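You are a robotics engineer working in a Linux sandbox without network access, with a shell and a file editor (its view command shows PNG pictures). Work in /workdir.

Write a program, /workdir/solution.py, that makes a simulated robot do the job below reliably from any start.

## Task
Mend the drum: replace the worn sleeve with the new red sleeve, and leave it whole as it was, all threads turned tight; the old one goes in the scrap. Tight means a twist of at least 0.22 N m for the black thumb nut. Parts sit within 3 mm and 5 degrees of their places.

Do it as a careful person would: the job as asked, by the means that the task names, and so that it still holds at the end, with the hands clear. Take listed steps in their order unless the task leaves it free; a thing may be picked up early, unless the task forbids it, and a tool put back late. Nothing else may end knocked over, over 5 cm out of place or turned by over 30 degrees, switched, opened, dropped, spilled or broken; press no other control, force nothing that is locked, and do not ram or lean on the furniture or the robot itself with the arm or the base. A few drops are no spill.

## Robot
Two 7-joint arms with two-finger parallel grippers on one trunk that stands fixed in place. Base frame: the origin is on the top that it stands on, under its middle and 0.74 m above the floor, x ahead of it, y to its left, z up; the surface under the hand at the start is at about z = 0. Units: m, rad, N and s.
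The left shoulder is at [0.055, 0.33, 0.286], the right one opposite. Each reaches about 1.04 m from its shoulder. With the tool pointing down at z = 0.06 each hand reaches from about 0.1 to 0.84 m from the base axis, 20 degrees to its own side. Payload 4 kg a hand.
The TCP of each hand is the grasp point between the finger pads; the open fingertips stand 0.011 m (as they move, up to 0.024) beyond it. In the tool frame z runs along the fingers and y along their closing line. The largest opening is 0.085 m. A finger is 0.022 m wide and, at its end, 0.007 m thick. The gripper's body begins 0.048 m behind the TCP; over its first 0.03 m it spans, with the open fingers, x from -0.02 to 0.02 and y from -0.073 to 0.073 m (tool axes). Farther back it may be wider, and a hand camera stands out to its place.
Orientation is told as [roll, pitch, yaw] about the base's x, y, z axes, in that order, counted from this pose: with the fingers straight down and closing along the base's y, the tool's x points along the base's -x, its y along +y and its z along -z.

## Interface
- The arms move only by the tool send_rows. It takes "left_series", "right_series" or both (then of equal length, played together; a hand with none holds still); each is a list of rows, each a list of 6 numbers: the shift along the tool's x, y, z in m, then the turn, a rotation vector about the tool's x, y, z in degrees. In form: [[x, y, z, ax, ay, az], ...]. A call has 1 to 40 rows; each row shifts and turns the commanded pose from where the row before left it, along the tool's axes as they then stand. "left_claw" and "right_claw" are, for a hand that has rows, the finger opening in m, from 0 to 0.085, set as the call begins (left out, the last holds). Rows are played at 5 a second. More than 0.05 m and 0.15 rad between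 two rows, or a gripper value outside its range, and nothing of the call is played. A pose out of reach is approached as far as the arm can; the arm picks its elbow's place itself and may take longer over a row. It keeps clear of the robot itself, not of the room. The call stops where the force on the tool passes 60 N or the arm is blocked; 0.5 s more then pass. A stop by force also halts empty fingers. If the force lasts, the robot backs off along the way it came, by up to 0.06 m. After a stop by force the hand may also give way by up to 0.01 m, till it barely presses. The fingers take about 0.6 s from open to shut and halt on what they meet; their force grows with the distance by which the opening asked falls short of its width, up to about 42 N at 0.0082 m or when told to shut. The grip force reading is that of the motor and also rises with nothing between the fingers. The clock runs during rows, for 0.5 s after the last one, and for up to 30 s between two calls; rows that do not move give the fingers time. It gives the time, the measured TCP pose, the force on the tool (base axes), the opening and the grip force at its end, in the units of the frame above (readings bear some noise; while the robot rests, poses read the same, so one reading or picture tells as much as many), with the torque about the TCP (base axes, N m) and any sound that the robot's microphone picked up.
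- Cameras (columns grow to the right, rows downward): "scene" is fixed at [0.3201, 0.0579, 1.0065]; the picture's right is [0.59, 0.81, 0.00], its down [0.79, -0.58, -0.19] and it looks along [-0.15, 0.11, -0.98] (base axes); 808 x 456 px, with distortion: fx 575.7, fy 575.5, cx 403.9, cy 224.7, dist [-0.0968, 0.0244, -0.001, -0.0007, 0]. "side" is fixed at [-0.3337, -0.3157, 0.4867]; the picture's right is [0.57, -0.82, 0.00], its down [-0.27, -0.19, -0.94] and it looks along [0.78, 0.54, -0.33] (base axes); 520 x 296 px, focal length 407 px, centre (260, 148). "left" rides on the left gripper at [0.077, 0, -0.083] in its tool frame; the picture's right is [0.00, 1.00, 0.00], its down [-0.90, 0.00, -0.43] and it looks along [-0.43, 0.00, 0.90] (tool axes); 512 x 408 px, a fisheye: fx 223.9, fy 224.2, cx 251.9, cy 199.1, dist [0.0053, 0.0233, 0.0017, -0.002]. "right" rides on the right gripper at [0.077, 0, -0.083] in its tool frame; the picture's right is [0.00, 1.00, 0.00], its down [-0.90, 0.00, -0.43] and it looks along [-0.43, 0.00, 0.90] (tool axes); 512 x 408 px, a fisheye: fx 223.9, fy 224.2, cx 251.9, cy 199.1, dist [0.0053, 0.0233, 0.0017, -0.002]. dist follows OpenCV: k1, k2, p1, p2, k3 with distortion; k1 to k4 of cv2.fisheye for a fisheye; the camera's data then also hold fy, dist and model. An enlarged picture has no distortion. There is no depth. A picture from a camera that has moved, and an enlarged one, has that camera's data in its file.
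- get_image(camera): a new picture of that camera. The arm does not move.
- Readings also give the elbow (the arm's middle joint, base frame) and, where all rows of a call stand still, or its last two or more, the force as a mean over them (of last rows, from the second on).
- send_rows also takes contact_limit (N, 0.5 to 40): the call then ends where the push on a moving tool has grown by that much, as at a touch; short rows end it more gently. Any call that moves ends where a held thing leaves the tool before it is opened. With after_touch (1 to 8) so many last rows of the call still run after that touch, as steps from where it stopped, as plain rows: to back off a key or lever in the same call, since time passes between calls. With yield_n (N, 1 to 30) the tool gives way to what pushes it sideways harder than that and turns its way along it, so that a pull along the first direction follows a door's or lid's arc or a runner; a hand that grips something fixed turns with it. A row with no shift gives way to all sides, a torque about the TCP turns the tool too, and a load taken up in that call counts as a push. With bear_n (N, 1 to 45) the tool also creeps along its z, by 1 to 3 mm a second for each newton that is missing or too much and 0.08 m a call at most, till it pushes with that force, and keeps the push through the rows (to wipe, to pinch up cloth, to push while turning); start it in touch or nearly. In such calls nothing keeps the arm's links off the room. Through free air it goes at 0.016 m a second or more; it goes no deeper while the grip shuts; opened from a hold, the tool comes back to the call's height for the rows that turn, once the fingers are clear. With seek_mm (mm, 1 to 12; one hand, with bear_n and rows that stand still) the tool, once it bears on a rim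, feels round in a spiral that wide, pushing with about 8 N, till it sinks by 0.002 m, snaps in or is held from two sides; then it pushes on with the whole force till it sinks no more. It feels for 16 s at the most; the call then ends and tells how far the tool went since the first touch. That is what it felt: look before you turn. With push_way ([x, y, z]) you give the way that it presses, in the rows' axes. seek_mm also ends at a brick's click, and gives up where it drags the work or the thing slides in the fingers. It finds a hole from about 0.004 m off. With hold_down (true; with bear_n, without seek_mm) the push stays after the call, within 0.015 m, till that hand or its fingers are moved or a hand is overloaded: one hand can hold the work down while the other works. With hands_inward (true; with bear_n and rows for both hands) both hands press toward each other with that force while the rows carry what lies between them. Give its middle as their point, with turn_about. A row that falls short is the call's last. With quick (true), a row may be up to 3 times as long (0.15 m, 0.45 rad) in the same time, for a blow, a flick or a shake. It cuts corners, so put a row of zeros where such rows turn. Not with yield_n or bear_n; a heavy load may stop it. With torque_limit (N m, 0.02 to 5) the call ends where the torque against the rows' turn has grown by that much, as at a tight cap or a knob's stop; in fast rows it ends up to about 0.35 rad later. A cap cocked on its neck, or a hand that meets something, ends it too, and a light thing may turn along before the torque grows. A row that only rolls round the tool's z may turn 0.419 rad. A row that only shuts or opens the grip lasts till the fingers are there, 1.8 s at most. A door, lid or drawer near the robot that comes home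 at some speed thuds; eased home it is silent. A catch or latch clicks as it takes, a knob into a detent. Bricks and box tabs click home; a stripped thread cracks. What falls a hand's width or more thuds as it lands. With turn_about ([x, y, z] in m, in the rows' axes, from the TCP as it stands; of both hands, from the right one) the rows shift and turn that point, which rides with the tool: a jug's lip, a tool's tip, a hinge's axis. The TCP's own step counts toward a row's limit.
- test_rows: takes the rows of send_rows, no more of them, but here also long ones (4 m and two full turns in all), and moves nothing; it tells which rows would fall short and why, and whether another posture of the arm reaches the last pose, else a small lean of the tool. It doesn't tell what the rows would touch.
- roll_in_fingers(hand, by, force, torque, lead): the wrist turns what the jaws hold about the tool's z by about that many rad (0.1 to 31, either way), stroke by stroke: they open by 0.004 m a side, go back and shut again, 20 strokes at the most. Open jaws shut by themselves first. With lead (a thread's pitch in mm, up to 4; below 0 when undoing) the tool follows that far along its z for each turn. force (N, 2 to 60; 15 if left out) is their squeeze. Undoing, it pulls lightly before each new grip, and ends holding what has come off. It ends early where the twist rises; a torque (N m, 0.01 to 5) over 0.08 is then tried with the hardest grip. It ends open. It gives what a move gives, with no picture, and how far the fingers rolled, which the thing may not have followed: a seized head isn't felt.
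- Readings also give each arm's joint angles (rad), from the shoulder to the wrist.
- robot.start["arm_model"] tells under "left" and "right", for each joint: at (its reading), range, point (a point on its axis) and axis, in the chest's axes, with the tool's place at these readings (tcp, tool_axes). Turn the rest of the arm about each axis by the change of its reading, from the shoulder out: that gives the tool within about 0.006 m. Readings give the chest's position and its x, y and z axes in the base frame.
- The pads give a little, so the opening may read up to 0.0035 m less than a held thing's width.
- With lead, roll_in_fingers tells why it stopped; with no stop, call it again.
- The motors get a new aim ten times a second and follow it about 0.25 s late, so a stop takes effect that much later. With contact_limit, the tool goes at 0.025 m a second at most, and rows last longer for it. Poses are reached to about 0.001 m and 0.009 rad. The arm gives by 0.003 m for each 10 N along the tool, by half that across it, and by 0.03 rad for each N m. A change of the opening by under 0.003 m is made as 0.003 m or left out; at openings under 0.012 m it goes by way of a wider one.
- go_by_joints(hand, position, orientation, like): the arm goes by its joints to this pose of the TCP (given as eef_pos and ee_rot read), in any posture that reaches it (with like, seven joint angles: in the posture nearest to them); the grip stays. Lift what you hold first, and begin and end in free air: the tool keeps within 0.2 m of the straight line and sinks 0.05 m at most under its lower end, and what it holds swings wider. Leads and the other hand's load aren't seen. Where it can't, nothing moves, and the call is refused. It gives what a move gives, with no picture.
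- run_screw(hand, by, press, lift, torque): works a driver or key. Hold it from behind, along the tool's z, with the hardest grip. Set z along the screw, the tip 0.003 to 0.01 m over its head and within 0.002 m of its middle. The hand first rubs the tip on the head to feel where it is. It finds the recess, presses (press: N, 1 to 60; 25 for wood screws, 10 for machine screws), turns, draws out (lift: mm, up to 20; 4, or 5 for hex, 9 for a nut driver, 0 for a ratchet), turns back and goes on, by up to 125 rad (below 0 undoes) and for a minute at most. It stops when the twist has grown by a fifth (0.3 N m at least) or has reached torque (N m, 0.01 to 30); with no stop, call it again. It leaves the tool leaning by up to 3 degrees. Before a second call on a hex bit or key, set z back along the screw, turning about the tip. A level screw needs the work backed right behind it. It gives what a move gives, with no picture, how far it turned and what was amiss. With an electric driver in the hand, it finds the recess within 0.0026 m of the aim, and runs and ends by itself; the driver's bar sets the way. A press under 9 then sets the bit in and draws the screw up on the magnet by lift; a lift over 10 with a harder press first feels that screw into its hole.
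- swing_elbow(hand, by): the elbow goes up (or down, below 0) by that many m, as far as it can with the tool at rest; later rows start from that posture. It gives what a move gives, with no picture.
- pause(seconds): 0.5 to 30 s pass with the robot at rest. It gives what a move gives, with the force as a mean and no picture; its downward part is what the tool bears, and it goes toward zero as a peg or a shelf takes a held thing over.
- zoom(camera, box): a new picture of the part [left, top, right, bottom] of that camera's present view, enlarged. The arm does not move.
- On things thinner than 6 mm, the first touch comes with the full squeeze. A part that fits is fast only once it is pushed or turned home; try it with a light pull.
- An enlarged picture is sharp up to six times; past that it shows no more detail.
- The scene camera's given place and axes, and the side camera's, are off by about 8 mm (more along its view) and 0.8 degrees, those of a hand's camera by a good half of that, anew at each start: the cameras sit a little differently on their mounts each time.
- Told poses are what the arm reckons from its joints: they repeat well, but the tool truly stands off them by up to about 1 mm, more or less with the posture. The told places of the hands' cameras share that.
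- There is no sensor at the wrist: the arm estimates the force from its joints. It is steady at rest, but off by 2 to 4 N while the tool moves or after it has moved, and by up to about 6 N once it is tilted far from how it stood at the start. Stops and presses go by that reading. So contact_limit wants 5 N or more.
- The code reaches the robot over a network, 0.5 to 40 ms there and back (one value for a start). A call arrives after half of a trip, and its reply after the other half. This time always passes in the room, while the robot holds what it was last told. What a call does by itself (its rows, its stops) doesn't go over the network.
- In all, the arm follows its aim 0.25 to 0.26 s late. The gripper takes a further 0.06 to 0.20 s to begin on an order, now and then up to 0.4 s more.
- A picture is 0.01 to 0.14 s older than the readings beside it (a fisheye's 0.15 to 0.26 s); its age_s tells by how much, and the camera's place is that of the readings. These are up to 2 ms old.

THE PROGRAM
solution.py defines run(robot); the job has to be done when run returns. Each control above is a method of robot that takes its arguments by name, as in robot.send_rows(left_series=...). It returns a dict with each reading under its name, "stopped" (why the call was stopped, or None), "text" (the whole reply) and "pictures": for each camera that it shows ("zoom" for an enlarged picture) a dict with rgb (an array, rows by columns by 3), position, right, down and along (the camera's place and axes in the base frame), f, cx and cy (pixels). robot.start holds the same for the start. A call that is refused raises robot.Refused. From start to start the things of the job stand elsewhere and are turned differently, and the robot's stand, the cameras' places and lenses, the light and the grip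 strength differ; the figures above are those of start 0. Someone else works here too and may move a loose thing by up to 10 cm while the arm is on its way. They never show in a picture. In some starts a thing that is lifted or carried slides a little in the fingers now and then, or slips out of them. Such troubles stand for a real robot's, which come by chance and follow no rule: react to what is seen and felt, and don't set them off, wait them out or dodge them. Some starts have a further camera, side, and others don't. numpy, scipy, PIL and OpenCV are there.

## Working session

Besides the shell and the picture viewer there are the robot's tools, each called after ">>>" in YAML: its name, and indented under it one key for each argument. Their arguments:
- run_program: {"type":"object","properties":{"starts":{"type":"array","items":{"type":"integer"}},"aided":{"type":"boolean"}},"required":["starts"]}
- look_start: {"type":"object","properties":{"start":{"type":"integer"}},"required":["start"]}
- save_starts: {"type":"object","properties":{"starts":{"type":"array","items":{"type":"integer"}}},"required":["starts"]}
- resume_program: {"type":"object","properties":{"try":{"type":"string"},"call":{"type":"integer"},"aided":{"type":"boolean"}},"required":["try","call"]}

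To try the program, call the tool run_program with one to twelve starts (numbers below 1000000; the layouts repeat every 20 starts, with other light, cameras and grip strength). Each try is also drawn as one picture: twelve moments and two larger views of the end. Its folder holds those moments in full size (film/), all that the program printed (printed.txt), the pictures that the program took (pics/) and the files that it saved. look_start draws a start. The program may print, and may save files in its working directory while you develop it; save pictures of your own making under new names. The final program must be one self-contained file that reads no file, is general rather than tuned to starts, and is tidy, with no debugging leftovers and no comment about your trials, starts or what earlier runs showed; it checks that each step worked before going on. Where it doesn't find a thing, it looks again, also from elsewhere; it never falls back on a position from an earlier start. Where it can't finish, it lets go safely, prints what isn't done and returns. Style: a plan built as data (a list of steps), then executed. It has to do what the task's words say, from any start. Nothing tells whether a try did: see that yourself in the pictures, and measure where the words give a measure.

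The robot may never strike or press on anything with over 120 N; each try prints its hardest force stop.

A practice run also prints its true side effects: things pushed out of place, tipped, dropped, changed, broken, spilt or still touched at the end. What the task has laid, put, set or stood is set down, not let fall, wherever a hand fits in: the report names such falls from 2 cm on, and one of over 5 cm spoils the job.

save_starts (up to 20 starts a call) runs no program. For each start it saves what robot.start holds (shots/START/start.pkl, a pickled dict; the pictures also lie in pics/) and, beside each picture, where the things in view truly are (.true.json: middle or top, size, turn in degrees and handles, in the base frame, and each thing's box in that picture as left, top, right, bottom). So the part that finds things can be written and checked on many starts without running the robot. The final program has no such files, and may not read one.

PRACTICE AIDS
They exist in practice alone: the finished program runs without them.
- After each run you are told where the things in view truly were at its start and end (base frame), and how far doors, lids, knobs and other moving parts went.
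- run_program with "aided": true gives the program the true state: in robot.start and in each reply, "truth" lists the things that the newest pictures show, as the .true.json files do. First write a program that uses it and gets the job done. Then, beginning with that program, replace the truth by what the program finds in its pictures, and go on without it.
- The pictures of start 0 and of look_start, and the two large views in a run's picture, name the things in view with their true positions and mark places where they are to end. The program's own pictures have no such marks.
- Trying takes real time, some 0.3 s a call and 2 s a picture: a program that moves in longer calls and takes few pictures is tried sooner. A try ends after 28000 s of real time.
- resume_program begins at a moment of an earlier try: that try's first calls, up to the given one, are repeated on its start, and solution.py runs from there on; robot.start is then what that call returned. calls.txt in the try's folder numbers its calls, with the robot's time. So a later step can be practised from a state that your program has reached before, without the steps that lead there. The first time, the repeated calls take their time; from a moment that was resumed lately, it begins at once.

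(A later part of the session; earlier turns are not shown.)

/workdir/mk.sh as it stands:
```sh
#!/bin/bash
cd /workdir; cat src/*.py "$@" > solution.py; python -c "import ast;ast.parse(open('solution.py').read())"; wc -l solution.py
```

```bash
cd /workdir && cat src/80_job.py src/90_plan.py
```

```text
# ---------------------------------------------------------------- the job

ON_DRUM, ON_BENCH, IN_TRAY = "on the drum", "on the bench", "in the tray"
RIGHT_ANGLE = np.pi / 2
TILTS = {ON_DRUM: {0.0: 0},
         IN_TRAY: {0.0: 0, RIGHT_ANGLE: 0.5, -RIGHT_ANGLE: 0.5},
         ON_BENCH: {0.0: 0, RIGHT_ANGLE: 12, -RIGHT_ANGLE: 12, np.pi: 24}}
STATIONS = [(np.array([x, y, 0.34]), stance(yaw)) for x, y, yaw in
            [(0.28, -0.17, 0), (0.21, 0.02, 0), (0.21, 0.19, 0),
             (0.25, 0.19, -1.5), (0.35, 0.05, -1.5), (0.22, -0.08, -1.5)]]
DETOURS = [0 * X, np.array([-0.05, -0.07, 0.0]), 0 * X, np.array([0.05, 0.0, 0.0])]
NUT_VIEWS = [(np.array(offset), stance(yaw)) for offset, yaw in
             [((0, 0, 0.11), 0), ((0, 0.05, 0.06), 0), ((0, -0.05, 0.06), 0), ((0, 0, 0.03), 0),
              ((0, 0, 0.03), -1.3), ((0, 0, 0.03), -2.6), ((0, 0, 0.11), -2.6)]]
NUDGES = [0 * X] * 2 + [size * MM * heading(angle) for size, angle in
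                        [(1.2, 0), (1.2, 2.1), (1.2, 4.2), (2.2, 1), (2.2, 3.1), (2.2, 5.2)]]
GOOD_FIT, SURE_FIT = 0.45, 0.63
SEAT_TOLERANCE = 2.5 * MM
TIGHT_ENOUGH, TIGHTEST = 0.28, 0.42
HARDEST_GRIP, MILD_GRIP = 0.0, 2 * NUT.radius - 4.5 * MM
STROKE = 3.0
STROKE_LEAD = THREAD_PITCH * STROKE / (2 * np.pi)


class Job:
    """What is known of the bench, and the actions that the plan is made of."""

    def __init__(self, robot):
        self.robot, self.hand = robot, Hand(robot)
        self.nut = Part("nut", NUT, THREAD_START, STUD_TOP, 4.5 * MM, 2 * NUT.radius)
        self.washer = Part("washer", WASHER, WASHER_SEAT, STUD_TOP, 0.0, 8 * MM)
        self.worn = Part("worn sleeve", SLEEVE, SLEEVE_SEAT, WASHER_SEAT, 19.5 * MM, 3.9 * MM)
        self.red = Part("red sleeve", SLEEVE, SLEEVE_SEAT, WASHER_SEAT, 19.5 * MM, 3.9 * MM)
        self.parts = {part.name: part for part in (self.nut, self.washer, self.worn, self.red)}
        self.survey = self.reference = self.heights = self.tray = self.drum = None
        self.failed_searches = 0
        self.held = self.hold = None

    # ---- getting about

    def rise(self, height=CARRY_HEIGHT + 0.025):
        self.hand.untangle()
        if self.hand.tcp[2] < height - 2 * MM:
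            self.hand.go(at_height(self.hand.tcp, height), step=0.015)
        self.hand.raise_elbow()

    def travel(self, tcp, tool):
        """Go up clear of everything, then across."""
        self.lift() if self.held else self.rise()
        self.hand.glide(tcp, tool, 0.02 if self.held else 0.03)

    def park_left_arm(self):
        """Fold the left arm back over its shoulder, away from the tray."""
        self.travel(*STATIONS[0])
        start = self.robot.start
        shoulder, wrist = 0.6 * start["left_joint angles"][0], np.clip(start["left_joint angles"][6], -2.4, 2.4)
        for elbow, bend in ((1.3, 1.7), (0.8, 0.6)):
            joints = [shoulder, 0.0, shoulder - 0.8, elbow, 0.0, bend, float(wrist)]
            tcp, tool = arm_pose(start["arm_model"]["left"], joints, np.array(start["chest position"]))
            reply = self.robot.go_by_joints(
                hand="left", position=tcp.tolist(), like=joints,
                orientation=Rotation.from_matrix(tool @ TOOL_DOWN.T).as_euler("xyz").tolist())
            if np.linalg.norm(reply["left_eef_pos"] - tcp) > 0.05:
                raise Trouble("the left arm did not get there")

    # ---- looking

    def wide_view(self):
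        view = self.hand.look()
        if self.held:
            view.cover(self.held.shape.skin(self.track(), 4 * MM))
        return view

    def cover_known(self, view, wanted=lambda place: True):
        """Mask out the things whose places are known, or those of them that are wanted."""
        things = [(part.shape, part.pose) for part in self.parts.values()
                  if part.pose is not None and not self.on_drum(part)]
        things += [(SLEEVE, SLEEVE.standing(self.drum, SLEEVE_SEAT)), (WASHER, WASHER.standing(self.drum, WASHER_SEAT))]
        for shape, pose in things:
            if wanted(pose.middle):
                view.cover(shape.skin(pose, 2 * MM))
        return view

    def look_around(self):
        """Survey the bench; after a search has failed, from other places."""
        views, detour = [], DETOURS[self.failed_searches % len(DETOURS)]
        for tcp, tool in STATIONS:
            self.travel(tcp + detour, turn(-0.3 * detour.any() * Z) @ tool)
            views.append(self.wide_view())
        self.survey = Survey(views)
        if self.reference is None and self.drum is not None:
            self.reference = self.survey
        self.tray = find_tray(views, self.survey.neutral) or self.tray
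        if self.tray is None:
            raise Missing("the scrap tray")
        self.heights = self.survey.heights()
        self.heights[self.tray.beyond(GRID) < 0.02] = 0

    def find_drum(self):
        """Find the nut from several sides, which also shows how the camera sits on its mount."""
        self.look_around()
        for place in self.survey.drum_places():
            views, tops = self.view_nut(at_height(place, NUT_SEAT + NUT.length))
            if len(views) < len(NUT_VIEWS) - 1:
                continue
            mount, top, error = calibrate(views, tops, self.hand.mount)
            if error < 1 * MM:
                self.hand.mount, self.drum, self.failed_searches = mount, at_height(top, 0), 0
                for part, foot in ((self.nut, NUT_SEAT), (self.washer, WASHER_SEAT), (self.worn, SLEEVE_SEAT)):
                    part.pose = part.shape.standing(self.drum, foot)
                return
        raise Missing("the drum")

    def view_nut(self, top):
        """Pictures of a nut that has its top about here, and where each one shows that top."""
        views, tops = [], []
        shifts = offsets((X, 0.02, 1.5 * MM), (Y, 0.02, 1.5 * MM))
        leeway = slack([0.02, 0.02, 0.01], [0.005, 0.005, 0.3])
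        self.rise(0.3)
        for offset, tool in NUT_VIEWS:
            self.hand.go(top + offset, tool)
            view = self.hand.look_at(top, 0.04)
            fit = search(NUT, [view], [NUT.standing(top, NUT_SEAT)], shifts, 1.5 * MM, leeway)[0]
            if fit.quality > GOOD_FIT:
                views.append(view)
                tops.append(fit.pose.middle + fit.pose.axis * NUT.length / 2)
            elif not views:
                break
        return views, tops

    def on_drum(self, part):
        return (part.pose is not None and part is not self.held and part.pose.tilt < 0.1
                and flat_distance(part.pose.middle, self.drum) < 3 * MM)

    def glance(self, part):
        """Look at the part from where the hand is; False if it is not where it was thought to be."""
        view = self.hand.look_at(part.pose.middle, part.shape.reach + 0.015)
        distance = flat_distance(view.eye, part.pose.middle)
        self.cover_known(view, lambda place: flat_distance(view.eye, place) < distance - 0.01)
        if self.on_drum(part):
            guess = Pose(at_height(self.drum, part.pose.middle[2]), Z)
            shifts, leeway = offsets((Z, 0.015, 1 * MM)), slack([0.4 * MM, 0.4 * MM, 0.02], [0.01, 0.01, 0.3])
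        else:
            guess = part.pose
            shifts, leeway = offsets((X, 0.016, 2 * MM), (Y, 0.016, 2 * MM)), RESTING
        fit = search(part.shape, [view], [guess], shifts, 2 * MM, leeway)[0]
        if self.believable(part, fit, [view]):
            part.pose = fit.pose
            return True
        part.misses.append(part.pose.middle)
        part.pose = None
        return False

    def believable(self, part, fit, views):
        if part.shape is SLEEVE:
            wall = Shape([(0, 19, 0, 66)], []).skin(fit.pose)
            reds = np.concatenate([is_red(view.colours(wall[view.sees(wall)]) - self.survey.neutral)
                                   for view in views] + [[]])
            if not len(reds) or (reds.mean() > 0.4) != (part is self.red):
                return False
        return fit.quality > GOOD_FIT

    def find(self, name):
        """Search the whole bench for a part; a place where it has been missed before counts for less."""
        part, fits = self.parts[name], []
        if part.pose is not None:
            return
        self.look_around()
        for view in self.survey.views:
            self.cover_known(view)
        places = self.survey.red_places() if part is self.red else self.survey.changed_places(self.reference)
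        for place in places[:2] + [self.drum] + places[2:]:
            fit = self.examine(part, place)
            if fit is not None:
                fit.quality -= 0.15 * sum(np.linalg.norm(fit.pose.middle - miss) < 0.01 for miss in part.misses)
                fits.append(fit)
                if fit.quality > SURE_FIT:
                    break
        best = max(fits, key=lambda fit: fit.quality, default=None)
        if best is None or best.quality < GOOD_FIT:
            raise Missing(f"the {name}")
        part.pose, self.failed_searches = best.pose, 0

    def examine(self, part, place):
        """A fit of the part near this place, however it lies, to enlarged pictures; None if it is not there."""
        shape, off_drum = part.shape, flat_distance(place, self.drum)
        middle = at_height(place, 0.11 if off_drum < 0.01 else shape.reach)
        patch = offsets((X, 0.03, 0.01), (Y, 0.03, 0.01)) + middle
        views = []
        for old in sorted(self.survey.views, key=lambda view: flat_distance(view.eye, place)):
            if len(views) < 3 and (off_drum < 0.01 or old.sees(patch).mean() > 0.7):
                self.travel(old.tcp, old.tool)
                view = self.hand.look_at(middle, shape.reach + 0.045)
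                views.append(self.cover_known(view, lambda other: flat_distance(other, place) > 0.01))
        if len(views) < 2:
            return None
        if off_drum < 0.01:
            reach, axes = 0.018, [Z, -Z] + [turn(0.4 * heading(angle)) @ Z for angle in YAWS[::4]]
            feet = np.arange(min(part.seat, NUT_SEAT), STUD_TOP + 0.005, 0.008 if shape is SLEEVE else 0.004)
        else:
            reach, axes = 0.027, resting_axes(shape)
            feet = [2 * MM, PLATE_TOP] if off_drum < PLATE_REACH + 0.02 else [2 * MM]
        guesses = [Pose(at_height(place, foot + shape.depth(axis)), axis) for foot in feet for axis in axes]
        shifts = offsets((X, reach, 3 * MM), (Y, reach, 3 * MM))
        for fit in search(shape, views, guesses, shifts, 3 * MM, LOOSE, keep=8)[:3]:
            fit = polish(shape, views, fit)
            certain = fit.quality > SURE_FIT or part is self.red or self.is_new(shape, fit.pose)
            if self.believable(part, fit, views) and certain and shape.foot(fit.pose) > feet[0] - 7 * MM:
                fit.pose = self.settled(shape, fit.pose)
                return fit
        return None

    def is_new(self, shape, pose):
        """Whether this outline shows now but did not in the first survey, and so is not of some other thing."""
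        now, before = (rate(shape, survey.views, pose).quality for survey in (self.survey, self.reference))
        return now - before > 0.35

    def settled(self, shape, pose):
        """The pose with the part's foot on the bench or on the tray's floor, if it is about there."""
        floor = TRAY_FLOOR if self.tray.beyond(pose.middle) < 0 else 0.0
        gap = shape.foot(pose) - floor
        flipped = shape is SLEEVE and pose.axis[2] < 0
        return Pose(pose.middle - gap * (gap < 3 * MM) * Z, -pose.axis if flipped else pose.axis)

    # ---- the space on the bench

    def footprint(self, part, margin):
        line = np.linspace(-0.5, 0.5, 5)[:, None] * part.shape.length * part.pose.axis + part.pose.middle
        return np.min([around(point) for point in line], 0) < part.shape.radius + margin

    def height_map(self, handled=None):
        """The survey's heights, with the things that are known put in as they are."""
        heights = self.heights.copy()
        if handled is not None and handled is not self.held:
            heights[self.footprint(handled, 0.012)] = 0
        heights[np.abs(self.tray.beyond(GRID) + 3 * MM) < CELL] = TRAY_RIM
        heights[around(self.drum) < PLATE_REACH] = PLATE_TOP
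        heights[around(self.drum) < 0.024] = NUT_SEAT + NUT.length
        for part in self.parts.values():
            if part.pose is not None and part not in (handled, self.held):
                top = part.pose.middle[2] + part.shape.depth(-part.pose.axis)
                heights[self.footprint(part, 2 * MM)] = np.maximum(top, heights[self.footprint(part, 2 * MM)])
        return heights

    def room(self, part, place):
        heights = self.height_map(part)
        if flat_distance(place, self.drum) < 0.03:
            heights[around(self.drum) < 0.03] = PLATE_TOP
        return Room(heights, part.opening, part.bad_grips)

    def destinations(self, part, where):
        """The places at which the part may be set down, the best first, at the height of what is to bear it."""
        if where == ON_DRUM:
            return [at_height(self.drum, part.seat)]
        if where == IN_TRAY:
            return [at_height(self.tray.middle, TRAY_FLOOR)]
        free = self.survey.bare & (self.height_map(part) == 0) & (self.tray.beyond(GRID) > 0)
        space = ndimage.distance_transform_edt(free) * CELL
        awkward = np.maximum(np.abs(around(SHOULDER) - 0.47) - 0.12, 0) + np.maximum(0.12 - GRID[..., 0], 0) / 4
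        merit = np.minimum(space, 0.06) - 0.15 * around(self.drum) - awkward
        places = peaks(np.where(space > part.shape.radius + 0.01, merit, -np.inf), -np.inf, 3, 0.08)
        if not places:
            raise Trouble("there is no free place on the bench")
        return places

    # ---- taking hold

    def pairings(self, part, pose, where):
        """Grips of the part in this pose, each with a landing that it allows."""
        places = self.destinations(part, where)
        here, there = self.room(part, pose.middle), self.room(part, places[0])
        for lean in LEANS:
            for options in grips(part, pose, here, lean):
                hold = hold_of(pose, options[0].tcp, options[0].tool)
                yield from product(options[:6:2], landings(part, hold, there, places, TILTS[where])[:9:4])

    def choose_grip(self, part, where):
        """The best grip from which the arm also reaches a landing."""
        ways, choices = [(part.pose, False)], []
        if abs(part.pose.axis[2]) < 0.15:
            ways.append((part.pose, True))
        if part.shape is SLEEVE and part.pose.tilt > 1.2:
            ways.append((Pose(part.pose.middle, -part.pose.axis), False))
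        for pose, endwise in ways:
            part.endwise = endwise
            choices += [(grip, landing, endwise) for grip, landing in self.pairings(part, pose, where)]
        for grip, landing, endwise in thinned(sorted(choices, key=lambda choice: choice[0].cost + choice[1].cost)):
            path = [(at_height(option.tcp, height), option.tool) for option in (grip, landing)
< truncated lines 291-347 >
...fsets((across, 0.014, 2 * MM), (along, 0.026, 2 * MM))
        fit = align(part.shape, [view], pose, leeway, 1.5 * MM)
        for angles in ([0, -0.15, 0.15], np.arange(-1.2, 1.3, 0.2)):
            guesses = [Pose(pose.middle, turn(angle * closing) @ pose.axis) for angle in angles]
            rival = search(part.shape, [view], guesses, shifts, 2 * MM, leeway)[0]
            fit = rival if rival.evidence > 1.08 * fit.evidence else fit
            if fit.quality > 0.7:
                break
        if fit.quality < GOOD_FIT:
            raise Trouble(f"the {part.name} is not to be made out in the fingers")
        self.hold = hold_of(fit.pose, hand.tcp, hand.tool)
        return self.track()

    def lift(self):
        """Draw the held part straight up until it would pass over the stud."""
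        hand, shape = self.hand, self.held.shape
        for _ in range(4):
            missing = CARRY_HEIGHT - shape.foot(self.track())
            if missing < 8 * MM:
                hand.untangle()
                hand.raise_elbow()
                return
            if flat_distance(self.held.pose.middle, self.drum) > 0.03:
                hand.go(hand.tcp + missing * Z, step=0.012)
            elif hand.feel(hand.tcp + missing * Z, force=15):
                self.release()
                raise Trouble("the part does not come off")
            self.gauge()
        raise Trouble("the part keeps sliding down in the fingers")

    def release(self):
        part, self.held = self.held, None
        self.hand.grip((part or self.nut).opening)

    # ---- setting down

    def aimed(self, place, foot):
        """Where the TCP has to go for the held part to be over the place with its foot at that height."""
        pose = self.track()
        return self.hand.tcp + at_height(place - pose.middle, foot - self.held.shape.foot(pose))

    def level(self, axis, place, foot, tolerance):
        """Measure the held part, then turn it to the axis and bring it over the place."""
        hand, pose = self.hand, self.gauge()
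        if angle_between(pose.axis, axis) > tolerance / 0.035:
            correction = turn(swing(pose.axis, axis))
            middle = at_height(place, foot + self.held.shape.depth(axis))
            hand.feel(middle + correction @ (hand.tcp - pose.middle), correction @ hand.aim, force=10)
        for _ in range(3):
            if flat_distance(self.aimed(place, foot), hand.tcp) > tolerance:
                hand.feel(self.aimed(place, foot), force=10)

    def choose_landing(self, where):
        hand, part = self.hand, self.held
        places = self.destinations(part, where)
        room = self.room(part, places[0])
        options = landings(part, self.hold, room, places, TILTS[where])
        for option in options:
            option.cost += 0.02 * np.linalg.norm(option.tool - hand.tool)
            if where == ON_BENCH and abs(option.pose.axis[2]) < 0.1:
                option.cost += righting_cost(part, option.pose, room)
        for option in thinned(sorted(options, key=lambda option: option.cost)):
            if hand.reaches([(at_height(option.tcp, height), option.tool) for height in (option.clear, option.tcp[2])]):
                return option
        return None

    def carry(self, where):
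        """Take the held part over its destination; the pose it is to have there, or None if out of reach."""
        surveyed = False
        while True:
            self.lift()
            landing = self.choose_landing(where)
            if landing is None:
                return None
            self.travel(at_height(landing.tcp, landing.clear), landing.tool)
            self.gauge()
            if where == ON_DRUM or surveyed or self.still_there(where, at_height(landing.pose.middle, 0)):
                return landing.pose
            self.look_around()
            surveyed = True

    def still_there(self, where, place):
        """Whether the tray, or bare bench, is still to be seen below the hand."""
        view = self.wide_view()
        if where == IN_TRAY:
            return self.tray.agrees(view, self.survey.neutral)
        ground = offsets((X, 0.03, CELL), (Y, 0.03, CELL)) + place
        colours = view.colours(ground[view.sees(ground)])
        return len(colours) > 0 and np.std(tints(colours), 1).max() < 0.06

    def slide_on(self):
        """Lower the held part over the shaft until it rests on its seat."""
        hand, part = self.hand, self.held
        for nudge in NUDGES:
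            place, above = self.drum + nudge, part.entry + 6 * MM
            hand.feel(self.aimed(place, above))
            self.level(Z, place, above, 0.5 * MM)
            for foot in np.r_[np.arange(part.entry - 0.012, part.seat + 4 * MM, -0.02), part.seat + 2 * MM]:
                if hand.feel(self.aimed(place, foot), step=3 * MM):
                    break
            else:
                hand.feel(self.aimed(place, part.seat - 3 * MM), step=1.5 * MM, force=6)
            if part.shape.foot(self.gauge()) < part.seat + SEAT_TOLERANCE:
                return
        raise Trouble(f"the {part.name} does not go on")

    def lower(self, goal):
        """Lower the held part to its goal pose until it, or the fingers beside it, touch down."""
        hand, part = self.hand, self.held
        axis, place, floor = goal.axis, goal.middle, part.shape.foot(goal)
        if hand.feel(self.aimed(place, floor + 0.04), force=10):
            raise Trouble("something is in the way below the hand")
        self.level(axis, place, floor + 0.03, 1.5 * MM)
        for _ in range(3):
            hand.feel(self.aimed(place, floor + 6 * MM))
            hand.feel(self.aimed(place, floor - 3 * MM), step=1.5 * MM, force=6)
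            gap = part.shape.foot(self.gauge()) - floor
            fingers_down = hand.tcp[2] - finger_depth(hand.tool, hand.opening) < floor + 3 * MM
            if gap < (12 * MM if fingers_down else 3 * MM):
                part.pose = Pose(at_height(part.pose.middle, floor + part.shape.depth(axis)), axis)
                return
        raise Trouble(f"the {part.name} does not come down")

    def set_down(self, where):
        """Set the held part down, on the bench if it can't be done as asked; True if it is as asked."""
        part, goal = self.held, self.carry(where)
        if goal is None and where != ON_BENCH:
            self.set_down(ON_BENCH)
            return False
        if goal is None:
            raise Trouble(f"there is no way to set the {part.name} down")
        self.slide_on() if where == ON_DRUM else self.lower(goal)
        self.release()
        self.hand.go(self.hand.tcp + 0.045 * Z, step=0.01)
        if not self.glance(part):
            raise Trouble(f"the {part.name} has not stayed where it was put")
        return self.rests(part, where)

    def rests(self, part, where):
        """Whether the part, as last seen, is where the plan wants it."""
        if part.pose is None or part is self.held:
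            return False
        foot = part.shape.foot(part.pose)
        if where == ON_DRUM:
            return self.on_drum(part) and foot < part.seat + SEAT_TOLERANCE
        if where == IN_TRAY:
            return self.tray.beyond(part.shape.skin(part.pose)).max() < 0 and foot < TRAY_FLOOR + 4 * MM
        return foot < 4 * MM

    def put(self, name, where):
        """Move a part; one that has fallen over is first stood up on the bench."""
        part = self.parts[name]
        for _ in range(4):
            goal = where
            if self.held is not part:
                self.find(name)
                if where == IN_TRAY and self.rests(part, where) and len(part.bad_grips) > 1:
                    return
                if where == ON_DRUM and part.pose.tilt > 0.5:
                    goal = ON_BENCH
                if part is self.nut and self.on_drum(part):
                    self.unscrew()
                else:
                    self.grasp(part, goal)
            if self.set_down(goal) and goal == where:
                return
        raise Trouble(f"the {name} has not come to rest {where}")

    # ---- the thread

    def nut_grip(self, foot):
        """Where the TCP goes to turn the nut when its foot is at this height."""
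        foot = np.clip(foot, NUT_SEAT, THREAD_START)
        return grip_place(self.nut, NUT.standing(self.drum, foot), TOOL_DOWN)

    def stroke_start(self, way):
        """The hand's axes for beginning the stroke round the nut that has most room; way 1 is tightening."""
        room, tcp = self.room(self.nut, self.drum), self.nut_grip(NUT_SEAT)
        rolls = way * np.linspace(2.3, -2.3, 24)
        tools = [stance(easy_yaw(tcp, TOOL_DOWN) + roll) for roll in rolls]
        costs = [room.crowding(tcp, tool) + 0.01 * roll ** 2 for tool, roll in zip(tools, rolls)]
        stroke = np.ones(round(STROKE / abs(rolls[1] - rolls[0])) + 1)
        return tools[int(np.argmin(np.convolve(costs, stroke, "valid")))]

    def reach_for_nut(self, way):
        """Put the open fingers round the nut on its stud; the height of its foot."""
        self.nut.endwise = False
        self.straddle(self.nut, self.stroke_start(way), CARRY_HEIGHT + 0.025)
        return np.clip(NUT.foot(self.nut.pose), NUT_SEAT, THREAD_START)

    def turn_nut(self, foot, goal, claw):
        """Turn the nut by as many strokes as lie between two heights of its foot."""
        hand, way = self.hand, 1 if goal < foot else -1
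        tool = self.stroke_start(way)
        for _ in range(int(abs(goal - foot) / STROKE_LEAD) + 1):
            tcp = self.nut_grip(foot)
            foot -= way * STROKE_LEAD
            hand.go(tcp, tool)
            hand.grip(claw)
            hand.spin(way * STROKE, tcp[2] - self.nut_grip(foot)[2])
            hand.grip(2 * NUT.radius + 0.012)
            hand.go(hand.tcp, tool)
            self.nut.pose = NUT.standing(self.drum, np.clip(foot, NUT_SEAT, THREAD_START))

    def unscrew(self):
        """Undo the nut until a light pull lifts it, and take it off."""
        hand, nut = self.hand, self.nut
        if not self.on_drum(nut):
            return
        for _ in range(3):
            self.turn_nut(self.reach_for_nut(-1), THREAD_START + 1 * MM, HARDEST_GRIP)
            hand.grip(HARDEST_GRIP)
            hold = hold_of(nut.pose, hand.tcp, hand.tool)
            if not hand.feel(hand.tcp + 8 * MM * Z, step=1 * MM, force=10):
                self.held, self.hold = nut, hold
                self.gauge()
                self.lift()
                return
            self.release()
        raise Trouble("the nut does not come off its thread")

    def run_down(self):
        """Screw the nut down its stud with a mild grip, which slips once the nut meets the washer."""
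        if not self.rests(self.nut, ON_DRUM):
            self.put("nut", ON_DRUM)
        foot = self.reach_for_nut(1)
        for _ in range(2):
            self.turn_nut(foot, NUT_SEAT - 2 * MM, MILD_GRIP)
            foot = self.reach_for_nut(1)
            if foot < NUT_SEAT + SEAT_TOLERANCE:
                return
        self.unscrew()
        raise Trouble("the nut does not run down its thread")

    def tighten(self):
        """Turn the nut on in small steps with the hardest grip, and measure the torque as a mean over several."""
        hand, step, felt, torque = self.hand, np.radians(2), [], 0.0
        if np.linalg.norm(hand.tcp - self.nut_grip(NUT_SEAT)) > 6 * MM:
            self.run_down()
        idle = np.mean([hand.spin(step) for _ in range(10)])
        hand.grip(HARDEST_GRIP)
        while len(felt) < 40 and torque < TIGHTEST:
            felt.append(hand.spin(step) - idle)
            torque = sum(felt[-8:]) / 8
        self.release()
        self.rise()
        if torque < TIGHT_ENOUGH:
            raise Trouble(f"the nut took only {torque:.2f} N m")
        print(f"The nut is tightened to about {torque:.2f} N m.")

    # ---- ending

    def check_scrap(self):
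        """See that the worn sleeve is still in the tray, and put it back if it is not."""
        if self.held is None and self.worn.pose is not None:
            self.look_around()
            place, self.worn.pose = self.worn.pose.middle, None
            fit = self.examine(self.worn, place)
            self.worn.pose = fit and fit.pose
        if self.held is None:
            self.find(self.worn.name)
        if not self.rests(self.worn, IN_TRAY):
            self.put(self.worn.name, IN_TRAY)

    def recover(self, trouble):
        """Take note of what a step that went wrong has left behind."""
        if isinstance(trouble, Missing):
            self.failed_searches += 1
        if isinstance(trouble, Slipped) and self.held:
            self.held.pose = None
            self.release()
        elif self.held is None and self.hand.squeeze > 5:
            self.release()

    def withdraw(self):
        self.travel(*STATIONS[1])

    def give_up(self):
        if self.held:
            self.set_down(ON_BENCH)
        self.withdraw()


def resting_axes(shape):
    """The ways in which the part's axis can stand when the part lies on a flat top or leans on a low edge."""
    if shape is SLEEVE:
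        rings = [(0, [0]), (0.9, YAWS), (1.2, YAWS), (RIGHT_ANGLE, YAWS[:12])]
    else:
        rings = [(0, [0]), (0.45, YAWS[::2]), (0.93, YAWS), (RIGHT_ANGLE, YAWS), (2.7, YAWS[::2]), (np.pi, [0])]
    return [np.sin(tilt) * heading(yaw) + np.cos(tilt) * Z for tilt, yaws in rings for yaw in yaws]


# ---------------------------------------------------------------- the plan

PLAN = [
    ("fold the left arm away", Job.park_left_arm),
    ("find the drum", Job.find_drum),
    ("find the red sleeve", Job.find, "red sleeve"),
    ("undo the nut", Job.unscrew),
    ("set the nut aside", Job.put, "nut", ON_BENCH),
    ("set the washer aside", Job.put, "washer", ON_BENCH),
    ("put the worn sleeve in the scrap", Job.put, "worn sleeve", IN_TRAY),
    ("slide the red sleeve on", Job.put, "red sleeve", ON_DRUM),
    ("put the washer back", Job.put, "washer", ON_DRUM),
    ("put the nut on its stud", Job.put, "nut", ON_DRUM),
    ("screw the nut down", Job.run_down),
    ("tighten the nut", Job.tighten),
    ("check the scrap", Job.check_scrap),
    ("take the hand away", Job.withdraw),
]
TRIES = 9


def perform(job, title, action, *arguments):
    """Try a step until it has worked; False if it never does."""
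    for _ in range(TRIES):
        try:
            action(job, *arguments)
            return True
        except (Trouble, job.robot.Refused) as trouble:
            print(f"{title}: {trouble}")
            job.recover(trouble)
    return False


def run(robot):
    job = Job(robot)
    for index, step in enumerate(PLAN):
        if not perform(job, *step):
            perform(job, "let go safely", Job.give_up)
            print("Not done: " + "; ".join(title for title, *_ in PLAN[index:]))
            return
    print("The drum has its new sleeve, and the worn one is in the scrap.")
```

```bash
cd /workdir && sed -n 286,352p src/80_job.py; cat dev/debug.py; cat dev/lg.sh; grep -c ENDWISE runs/026_*/log.txt
```

```text
        for pose, endwise in ways:
            part.endwise = endwise
            choices += [(grip, landing, endwise) for grip, landing in self.pairings(part, pose, where)]
        for grip, landing, endwise in thinned(sorted(choices, key=lambda choice: choice[0].cost + choice[1].cost)):
            path = [(at_height(option.tcp, height), option.tool) for option in (grip, landing)
                    for height in (option.clear, option.tcp[2], option.clear)]
            if self.hand.reaches(path[:-1]):
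                part.pose, part.endwise = grip.pose, endwise
                return grip
        raise Trouble(f"there is no way to take the {part.name}")

    def straddle(self, part, tool, clear):
        """Bring the open fingers round the part, after a last look from just above it."""
        hand = self.hand
        tcp = grip_place(part, part.pose, tool)
        if flat_distance(hand.tcp, tcp) > 0.01:
            self.travel(at_height(tcp, max(clear, tcp[2] + 0.05)), tool)
        blocked = hand.feel(tcp + 0.045 * Z, tool, right_claw=part.opening, force=10)
        if not self.glance(part):
            raise Trouble(f"the {part.name} is no longer where it was")
        tcp = grip_place(part, part.pose, tool)
        blocked = blocked or hand.feel(tcp + 0.03 * Z) or hand.feel(tcp)
        if blocked:
            self.back_out(part)
        hand.go(tcp)

    def back_out(self, part):
        """Give up a grip that has met something, and see what has changed."""
        self.hand.grip(part.opening)
        self.look_around()
        raise Trouble(f"something is in the way of the fingers at the {part.name}")

    def grasp(self, part, where):
        self.rise()
        grip = self.choose_grip(part, where)
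        part.bad_grips.append(grip)
        self.straddle(part, grip.tool, grip.clear)
        hold = hold_of(part.pose, self.hand.tcp, self.hand.tool)
        self.hand.grip(part.claw)
        if self.hand.opening > part.width + 1.2 * MM:
            self.back_out(part)
        self.heights[self.footprint(part, 0.012)] = 0
        free_axes = [0, 1, 0] if part.endwise else [1, 0, 1]
        self.held, self.hold = part, Pose(hold.middle * [1, 0, 1], unit(hold.axis * free_axes))
        self.gauge()
        part.bad_grips.clear()

    def track(self):
        """Carry the held part's pose along with the hand."""
        hand = self.hand
        self.held.pose = Pose(hand.tcp + hand.tool @ self.hold.middle, hand.tool @ self.hold.axis)
        return self.held.pose

    def gauge(self):
        """Measure how the held part sits in the fingers now."""
        hand, part, pose = self.hand, self.held, self.track()
        if hand.opening < max(part.claw + 1 * MM, part.width - 5 * MM):
            raise Slipped(f"the {part.name} is not in the fingers")
        view = hand.look_at(pose.middle, part.shape.reach + 0.012)
        across, closing, along = hand.tool.T
        leeway = slack([0.02, 0.7 * MM, 0.02], [0.01, 0.3, 0.01], hand.tool)
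        shifts = offsets((across, 0.014, 2 * MM), (along, 0.026, 2 * MM))
        fit = align(part.shape, [view], pose, leeway, 1.5 * MM)
        for angles in ([0, -0.15, 0.15], np.arange(-1.2, 1.3, 0.2)):
            guesses = [Pose(pose.middle, turn(angle * closing) @ pose.axis) for angle in angles]
            rival = search(part.shape, [view], guesses, shifts, 2 * MM, leeway)[0]
            fit = rival if rival.evidence > 1.08 * fit.evidence else fit


# ======== practice only
import json as _json, time as _time, traceback as _tb
_LOG=[]; _OUT=None; _T={}; _NOW=[0.0]; _JOB=[None]
_NAMES={'nut':'black thumb nut','washer':'clamp washer','worn sleeve':'worn sleeve','red sleeve':'red sleeve'}
np.set_printoptions(precision=1,suppress=True,linewidth=200)
def _say(*a):
    print('%6.1f'%_NOW[0],*a,file=_OUT); _OUT.flush()
class _Spy:
    def __init__(s,robot): s.r=robot; s.start=robot.start; s.Refused=robot.Refused; s.n=0
    def __getattr__(s,name):
        def f(**k):
            s.n+=1
            try: r=getattr(s.r,name)(**k)
            except s.r.Refused as e:
                _say('   REFUSED',name,e); raise
            if r.get('time') is not None: _NOW[0]=r['time']
            for t in r.get('truth') or []: _T[t['name']]=t
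            if name in('zoom','get_image'):
                h=_JOB[0].hand
                _LOG.append(dict(tag=_tb.extract_stack()[-3].name,call=s.n,pos=h.tcp.tolist(),rot=Rotation.from_matrix(h.tool@TOOL_DOWN.T).as_euler('xyz').tolist(),w=h.opening,mount=h.mount.tolist(),truth=r.get('truth')))
            elif name=='test_rows':
                if 'every row' not in r['text']: _say('   test_rows',r['text'][:260].replace('\n',' '))
            else:
                o={a:b for a,b in k.items() if a not in('right_series','hand','like','position','orientation')}
                ex=[l for l in r['text'].split('\n') if any(w in l for w in('reach','sound','heard','rolled','strokes','thud','crack','click'))]
                _say('   #%d'%s.n,name[:4],len(k.get('right_series',[])),'pos',np.array(r['right_eef_pos'])*1e3,'F',np.array(r['right_force']),'Tz',r['right_ft_torque'][2],'w %.1f g %.0f'%(r['right_grip_width']*1e3,r['right_grasp_force']),'el %.2f %.2f %.2f'%tuple(r['right_elbow']),*['%s=%.3g'%(a[-5:],b) for a,b in o.items()],('TOUCH' if ' asked' in (r['stopped'] or '') else (r['stopped'] or '')[:110]),*ex)
            return r
        return f
def _wrap(name):
    f=getattr(Job,name)
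    def g(self,*a,**k):
        r=f(self,*a,**k)
        if name=='gauge':
            p=self.held; t=_T.get(_NAMES[p.name])
            _say(' gauge',p.name,'pic',len(_LOG),'q %.2f'%_Q[0],'hold',self.hold.middle*1e3,'tilt %.1f'%np.degrees(np.arctan2(self.hold.axis[0],-self.hold.axis[2])),'world',p.pose.middle*1e3,'foot %.1f'%(p.shape.foot(p.pose)*1e3),*(['true',np.array(t['centre'])*1e3,t['tilt']] if t else []))
            _LOG[-1].update(part=p.name,middle=p.pose.middle.tolist(),axis=p.pose.axis.tolist())
        elif name in('glance','examine'):
            p=a[0]; t=_T.get(_NAMES[p.name]); pose=p.pose if name=='glance' else r and r.pose
            _say(' '+name,p.name,'pic',len(_LOG),'q %.2f'%_Q[0],*(['world',pose.middle*1e3,'tilt %.1f'%np.degrees(pose.tilt)] if pose else ['NONE']),*(['true',np.array(t['centre'])*1e3,t['tilt']] if t else []),*([a[1]*1e3] if name=='examine' else []))
            if pose: _LOG[-1].update(part=p.name,middle=pose.middle.tolist(),axis=pose.axis.tolist())
        elif name=='choose_grip':
            tl,y=tilt_and_yaw(r.tool,easy_yaw(r.tcp,r.tool)); _say(' grip',a[0].name,'ENDWISE'*a[0].endwise,'cost %.2f yaw %.2f lean %.0f'%(r.cost,y,np.degrees(np.arcsin(r.tool[2,0]))))
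        elif name=='choose_landing' and r:
            o=r; tl,y=tilt_and_yaw(o.tool,easy_yaw(o.tcp,o.tool)); _say(' landing cost %.2f yaw %.2f lean %.0f'%(o.cost,y,np.degrees(np.arcsin(o.tool[2,0]))),r.pose.middle*1e3,'tilt %.0f'%np.degrees(r.pose.tilt))
        elif name=='find_drum': _say(' drum',self.drum*1e3,'mount',self.hand.mount*1e3,'tray',self.tray.middle*1e3)
        elif name=='still_there': _say(' still_there',a[0],r)
        elif name=='believable': _Q[0]=a[1].quality
        return r
    setattr(Job,name,g)
_Q=[0]
for _n in('gauge','glance','examine','choose_grip','choose_landing','find_drum','still_there','believable'): _wrap(_n)
_hold_of=hold_of; _FITS=[]
_align=align
def align(*a,**k):
    r=_align(*a,**k); _FITS.append(r); del _FITS[:-30]; return r
def hold_of(pose,*a):
    for f in _FITS:
        if f.pose is pose: _Q[0]=f.quality
    return _hold_of(pose,*a)
PLAN=[(s[0],getattr(Job,s[1].__name__))+s[2:] for s in PLAN]
_perform=perform
def perform(job,title,*a):
    _JOB[0]=job; _say('==',title); return _perform(job,title,*a)
_recover=Job.recover
def _rec(self,trouble):
    _say('!! TROUBLE',type(trouble).__name__,trouble); _recover(self,trouble)
Job.recover=_rec
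_run=run
def run(robot):
    global _OUT
    _OUT=open('log.txt','w')
    try: _run(_Spy(robot))
    finally:
        _json.dump(_LOG,open('log.json','w')); print('t',_NOW[0],'pics',len(_LOG))
#!/bin/bash
# lg.sh run [grep-pattern-start] [lines]
awk -v p="$2" 'f||$0~p{f=1;print}' /workdir/runs/$1/log.txt | head -${3:-40} | sed 's/   */ /g; s/\[ /[/g' | cut -c1-${4:-200}
runs/026_start41/log.txt:0
runs/026_start43/log.txt:1
runs/026_start46/log.txt:0
runs/026_start49/log.txt:0
runs/026_start51/log.txt:1
runs/026_start52/log.txt:1
runs/026_start56/log.txt:0
runs/026_start57/log.txt:0
```

```bash
cd /workdir && ./mk.sh dev/debug.py && ls runs | tail -12
```

```text
1614 solution.py
025_start41
025_start46
025_start49
025_start54
026_start41
026_start43
026_start46
026_start49
026_start51
026_start52
026_start56
026_start57
```

```bash
cd /workdir && for r in 43 51 52; do echo "== $r"; dev/lg.sh 026_start$r ENDWISE 26 170; done
```

```text
== 43
 666.8 grip red sleeve ENDWISE cost 9.84 yaw 0.10 lean -25
 674.4 #340 send 14 pos [438.6 98.2 196.4] F [2. 0.5 0.3] Tz -0.04 w 58.5 g 0 el 0.13 -0.12 0.64 
 680.1 #341 send 26 pos [439.8 95.5 75.4] F [0.7 -0.3 -0.4] Tz -0.03 w 85.3 g 0 el 0.15 -0.05 0.59 limit=10 _claw=0.085 
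 680.1 glance red sleeve pic 94 q 0.85 world [445. 98.6 21.3] tilt 89.8 true [446. 98. 21.] 90
 681.9 #343 send 5 pos [440.4 98.7 61.4] F [0.4 -0.3 -0.5] Tz -0.06 w 85.3 g 0 el 0.15 -0.05 0.58 limit=7 
 683.6 #344 send 9 pos [440. 98.9 47. ] F [-0.2 -0.4 0.5] Tz 0.02 w 85.3 g 0 el 0.16 -0.04 0.57 limit=7 TOUCH
 685.1 #345 send 5 pos [440. 98.8 47. ] F [-0.1 -0.5 0.9] Tz 0.03 w 85.3 g 0 el 0.16 -0.04 0.57 _claw=0.085 
 688.0 #346 send 12 pos [440. 98.4 190. ] F [1. -0.3 -1.3] Tz -0.07 w 85.3 g 0 el 0.13 -0.11 0.64 
 691.3 #347 send 14 pos [281.2 -171.6 339.5] F [1.2 0.3 -0.8] Tz -0.14 w 85.3 g 0 el 0.04 -0.37 0.70 
 693.7 #349 send 9 pos [208.4 19.7 340.6] F [1.3 0.2 -1.1] Tz -0.07 w 85.3 g 0 el 0.08 -0.27 0.70 
 695.9 #351 send 8 pos [209.6 190.5 339.5] F [0.7 0.8 -1.2] Tz -0.21 w 85.3 g 0 el 0.11 -0.11 0.64 
 699.2 #353 send 14 pos [250.7 189.8 340.1] F [2.1 0.4 -1.2] Tz -0.12 w 85.3 g 0 el 0.10 -0.09 0.63 
 701.4 #355 send 8 pos [351. 50.6 340.4] F [0.6 0.1 -1.2] Tz -0.08 w 85.3 g 0 el 0.13 -0.17 0.67 
 703.7 #357 send 9 pos [220.1 -80.9 339.1] F [0.2 -0.5 -1.6] Tz -0.21 w 85.3 g 0 el 0.06 -0.35 0.71 
 703.7 !! TROUBLE Trouble something is in the way of the fingers at the red sleeve
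 703.7 grip red sleeve cost 31.26 yaw -1.47 lean 52
 708.8 #360 send 13 pos [447.8 72.2 193.7] F [-0.4 -0.2 -1. ] Tz 0.08 w 85.3 g 0 el 0.27 -0.19 0.62 
 714.8 #361 send 27 pos [447.4 71.2 73.8] F [0.8 -1. -1.8] Tz 0.13 w 58.5 g 0 el 0.34 -0.15 0.55 limit=10 _claw=0.0579 
 714.8 glance red sleeve pic 101 q 0.82 world [444.6 98.5 21. ] tilt 89.9 true [446. 98. 21.] 90
 716.7 #363 send 6 pos [447.3 70.5 57.8] F [0.9 -1.1 -1.8] Tz 0.28 w 58.5 g 0 el 0.35 -0.15 0.53 limit=7 
 719.0 #364 send 9 pos [448.1 70.3 30. ] F [1.2 -2.8 2.1] Tz 0.39 w 58.5 g 1 el 0.36 -0.14 0.51 limit=7 
 720.1 #365 send 3 pos [448.2 70.3 29.9] F [1.6 -3.7 5.7] Tz 0.41 w 58.7 g 1 el 0.36 -0.14 0.51 
 721.8 #366 send 5 pos [447.5 70.3 28.6] F [0.2 -4. 4.2] Tz 0.32 w 41.5 g 8 el 0.36 -0.14 0.51 _claw=0.039 
 721.8 gauge red sleeve pic 102 q 0.88 hold [12. -0.9 29.1] tilt -37.5 world [443.2 100.4 20.3] foot -1.4 true [444. 100. 21.] 90
 725.8 #368 send 16 pos [446.5 70.1 192.7] F [0.4 -1.7 -3.1] Tz 0.06 w 41.5 g 8 el 0.27 -0.18 0.62 
 725.8 gauge red sleeve pic 103 q 0.90 hold [12.1 -0.9 29.3] tilt -37.6 world [442.3 100.4 184.2] foot 162.5 true [444. 100. 185.] 90
== 51
 608.3 grip red sleeve ENDWISE cost 2.66 yaw -2.25 lean -12
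 614.9 #303 send 11 pos [195.2 -75.4 256.4] F [-0.2 0.9 0.3] Tz -0.11 w 58.5 g 0 el 0.07 -0.28 0.70 
 617.4 #304 send 10 pos [185. -144.6 197.2] F [-2.4 1.7 0.9] Tz 0.04 w 58.5 g 0 el 0.07 -0.28 0.70 
 623.1 #305 send 26 pos [184.4 -145.4 77.3] F [-1.8 0.5 0.8] Tz -0.05 w 85.2 g 0 el 0.10 -0.15 0.67 limit=10 _claw=0.085 
 623.1 glance red sleeve pic 83 q 0.84 world [182.5 -145.9 21.1] tilt 89.9 true [182. -146. 21.] 90
 625.0 #307 send 6 pos [183.7 -144.6 62. ] F [-2.7 1.8 1.2] Tz -0.02 w 85.2 g 0 el 0.11 -0.14 0.66 limit=7 
 627.4 #308 send 9 pos [184.9 -143.8 31.9] F [-1.4 1.8 1.3] Tz -0.05 w 85.2 g 0 el 0.14 -0.11 0.64 limit=7 
 628.5 #309 send 3 pos [184.3 -144.4 32.2] F [-2.1 2.7 1.1] Tz 0.06 w 85.2 g 0 el 0.14 -0.11 0.64 
 630.2 #310 send 5 pos [183.9 -144.1 32.2] F [-2.2 2.7 1.6] Tz -0.09 w 73.5 g 7 el 0.14 -0.11 0.64 _claw=0.0711 
 630.2 gauge red sleeve pic 84 q 0.82 hold [0.2 -0.1 11.5] tilt 48.8 world [182.4 -145.7 20.9] foot -0.6 true [182. -146. 21.] 90
 634.1 #312 send 16 pos [183.6 -144.7 198.1] F [-2.9 1.3 1.3] Tz 0.01 w 73.5 g 7 el 0.07 -0.28 0.70 
 634.1 gauge red sleeve pic 85 q 0.87 hold [-0.1 0.3 11.4] tilt 16.4 world [182.2 -146.8 187. ] foot 165.5 true [182. -147. 187.] 90
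 634.1 landing cost 13.58 yaw -0.52 lean -0 [55. 135. 21.5] tilt 90
 636.0 #315 send 9 pos [138.6 -48.2 197.9] F [-0.2 -0.8 0.8] Tz -0.02 w 71.1 g 0 el 0.06 -0.24 0.70 stopped in row 6 (right hand): the held thing left the tool; the comma
 636.0 !! TROUBLE Slipped stopped in row 6 (right hand): the held thing left the tool; the commanded pose is now the measured one
 637.9 #316 send 5 pos [138.4 -48. 197.9] F [-0.9 -1.2 1. ] Tz -0.1 w 85.2 g 0 el 0.06 -0.24 0.70 _claw=0.085 
 640.0 #317 send 8 pos [219.6 -117.9 279.3] F [-2. 3.2 0.8] Tz -0.03 w 85.2 g 0 el 0.07 -0.34 0.71 
 642.1 #318 send 8 pos [280.4 -170.1 339.3] F [-3.2 0.7 -1.5] Tz -0.05 w 85.2 g 0 el 0.06 -0.39 0.70 
 644.4 #320 send 9 pos [209.6 20.5 340.3] F [-1.9 0.5 0.7] Tz -0.04 w 85.2 g 0 el 0.06 -0.25 0.70 
 646.5 #322 send 8 pos [209.5 189.3 340. ] F [-4.5 0.7 -1.1] Tz -0.15 w 85.2 g 0 el 0.08 -0.10 0.64 
 649.8 #324 send 14 pos [250.8 190.5 341.2] F [-2.1 0.3 0.1] Tz -0.08 w 85.2 g 0 el 0.07 -0.06 0.61 
 651.4 #325 swin 0 pos [250.9 190.5 341.4] F [-1.8 -0.4 -0.8] Tz -0.12 w 85.2 g 0 el 0.10 -0.09 0.63 by=0.1 right hand out of reach, approached as far as the arm can: row
 653.5 #327 send 8 pos [349.4 49.8 339.4] F [-2.7 1.6 1.1] Tz -0.04 w 85.2 g 0 el 0.13 -0.17 0.67 
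 655.8 #329 send 9 pos [219.7 -80.2 339.6] F [-0.6 0.3 1.3] Tz -0.04 w 85.2 g 0 el 0.06 -0.35 0.71 
 659.8 #331 send 14 pos [280.6 -170.1 339.9] F [-0.8 1.4 -0.6] Tz -0.04 w 85.2 g 0 el 0.06 -0.38 0.70 
 663.1 #333 send 14 pos [219.9 -79.7 339.8] F [-1.4 0.7 0.6] Tz 0.05 w 85.2 g 0 el 0.06 -0.35 0.71 
== 52
 390.2 grip nut ENDWISE cost 25.28 yaw -1.86 lean -12
 394.8 #180 send 11 pos [413.9 -60.6 192.5] F [-1.1 1.3 0.8] Tz 0.07 w 48.8 g 0 el 0.16 -0.09 0.62 
 396.2 #181 swin 0 pos [414. -60.6 192.9] F [0.6 1.5 0.3] Tz -0.03 w 48.8 g 0 el 0.18 -0.13 0.64 by=0.1 right hand out of reach, approached as far as the arm can: row 1
 402.1 #182 send 27 pos [413.3 -61.3 72.1] F [0.4 -0.2 2.2] Tz -0.04 w 38.0 g 0 el 0.22 -0.09 0.59 limit=10 _claw=0.038 
 402.1 glance nut pic 44 q 0.83 world [413. -61.3 16.7] tilt 89.4 true [412. -61. 16.] 90
 403.9 #184 send 5 pos [413.9 -59.1 58.1] F [-0.2 0.6 1.7] Tz 0.02 w 38.0 g 0 el 0.23 -0.09 0.58 limit=7 
 406.2 #185 send 9 pos [413.5 -59.3 26.9] F [-1.1 0.8 1.6] Tz 0.01 w 38.0 g 0 el 0.24 -0.07 0.57 limit=7 
 407.3 #186 send 3 pos [414.3 -58.5 28. ] F [-1.2 0.4 0.8] Tz -0.04 w 38.0 g 0 el 0.24 -0.07 0.57 
 409.2 #187 send 5 pos [414. -59.2 27.8] F [-1.4 -0.2 1. ] Tz -0.02 w 22.9 g 30 el 0.24 -0.07 0.57 _claw=0 
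 409.2 gauge nut pic 45 q 0.83 hold [0.9 0.4 10.8] tilt -73.9 world [414. -60.6 17. ] foot 0.2 true [413. -61. 17.] 90
 413.2 #189 send 16 pos [414.2 -57.8 192.4] F [-0.4 0.4 0.3] Tz -0.05 w 22.9 g 30 el 0.19 -0.13 0.64 
 413.2 gauge nut pic 46 q 0.87 hold [0.9 0.7 10.3] tilt -75.5 world [414.5 -59.2 182.1] foot 165.3 true [413. -59. 181.] 90
 413.2 landing cost 13.47 yaw -3.14 lean -0 [315. -10. 16.8] tilt 90
 416.9 #192 send 14 pos [314.4 -8.6 191.7] F [1.2 0.1 0.1] Tz -0.06 w 22.9 g 29 el 0.09 -0.15 0.67 
 418.1 #193 swin 0 pos [314.4 -8.6 191.8] F [0.6 0.6 0.4] Tz 0.0 w 22.9 g 30 el 0.10 -0.17 0.67 by=0.1 right hand out of reach, approached as far as the arm can: row 1
 418.1 gauge nut pic 47 q 0.84 hold [1.8 0.7 10.9] tilt -73.9 world [316.2 -9.3 180.9] foot 164.1 true [315. -9. 180.] 90
 418.1 still_there on the bench True
 424.3 #196 send 27 pos [313.9 -9.3 66.4] F [0.8 0.6 1.8] Tz 0.01 w 22.9 g 30 el 0.15 -0.10 0.63 limit=10 
 424.3 gauge nut pic 49 q 0.90 hold [1.7 0.7 10.3] tilt -67.7 world [315.6 -9.9 56.1] foot 39.3 true [314. -9. 55.] 90
 426.8 #198 send 9 pos [312.9 -9. 33.2] F [0.4 0.8 2.3] Tz -0.02 w 22.9 g 30 el 0.17 -0.08 0.61 limit=7 
 428.8 #199 send 9 pos [313.8 -9.9 28.3] F [0.3 0.5 2.4] Tz -0.05 w 22.9 g 30 el 0.17 -0.08 0.61 limit=6 TOUCH
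 428.8 gauge nut pic 50 q 0.87 hold [0.1 0.5 11.9] tilt -56.1 world [313.9 -10.4 16.4] foot -0.5 true [314. -10. 17.] 90
 430.8 #201 send 5 pos [313.8 -9.9 28.2] F [0.1 0.7 1.7] Tz -0.05 w 38.3 g 0 el 0.17 -0.08 0.61 _claw=0.038 
 432.7 #202 send 7 pos [313.4 -9.9 73.2] F [0.1 0.9 -0.1] Tz -0.12 w 38.3 g 0 el 0.15 -0.10 0.63 
 432.7 glance nut pic 51 q 0.83 world [320. -10.4 16.8] tilt 90.0 true [320. -10. 17.] 90
 432.7 == set the washer aside
```

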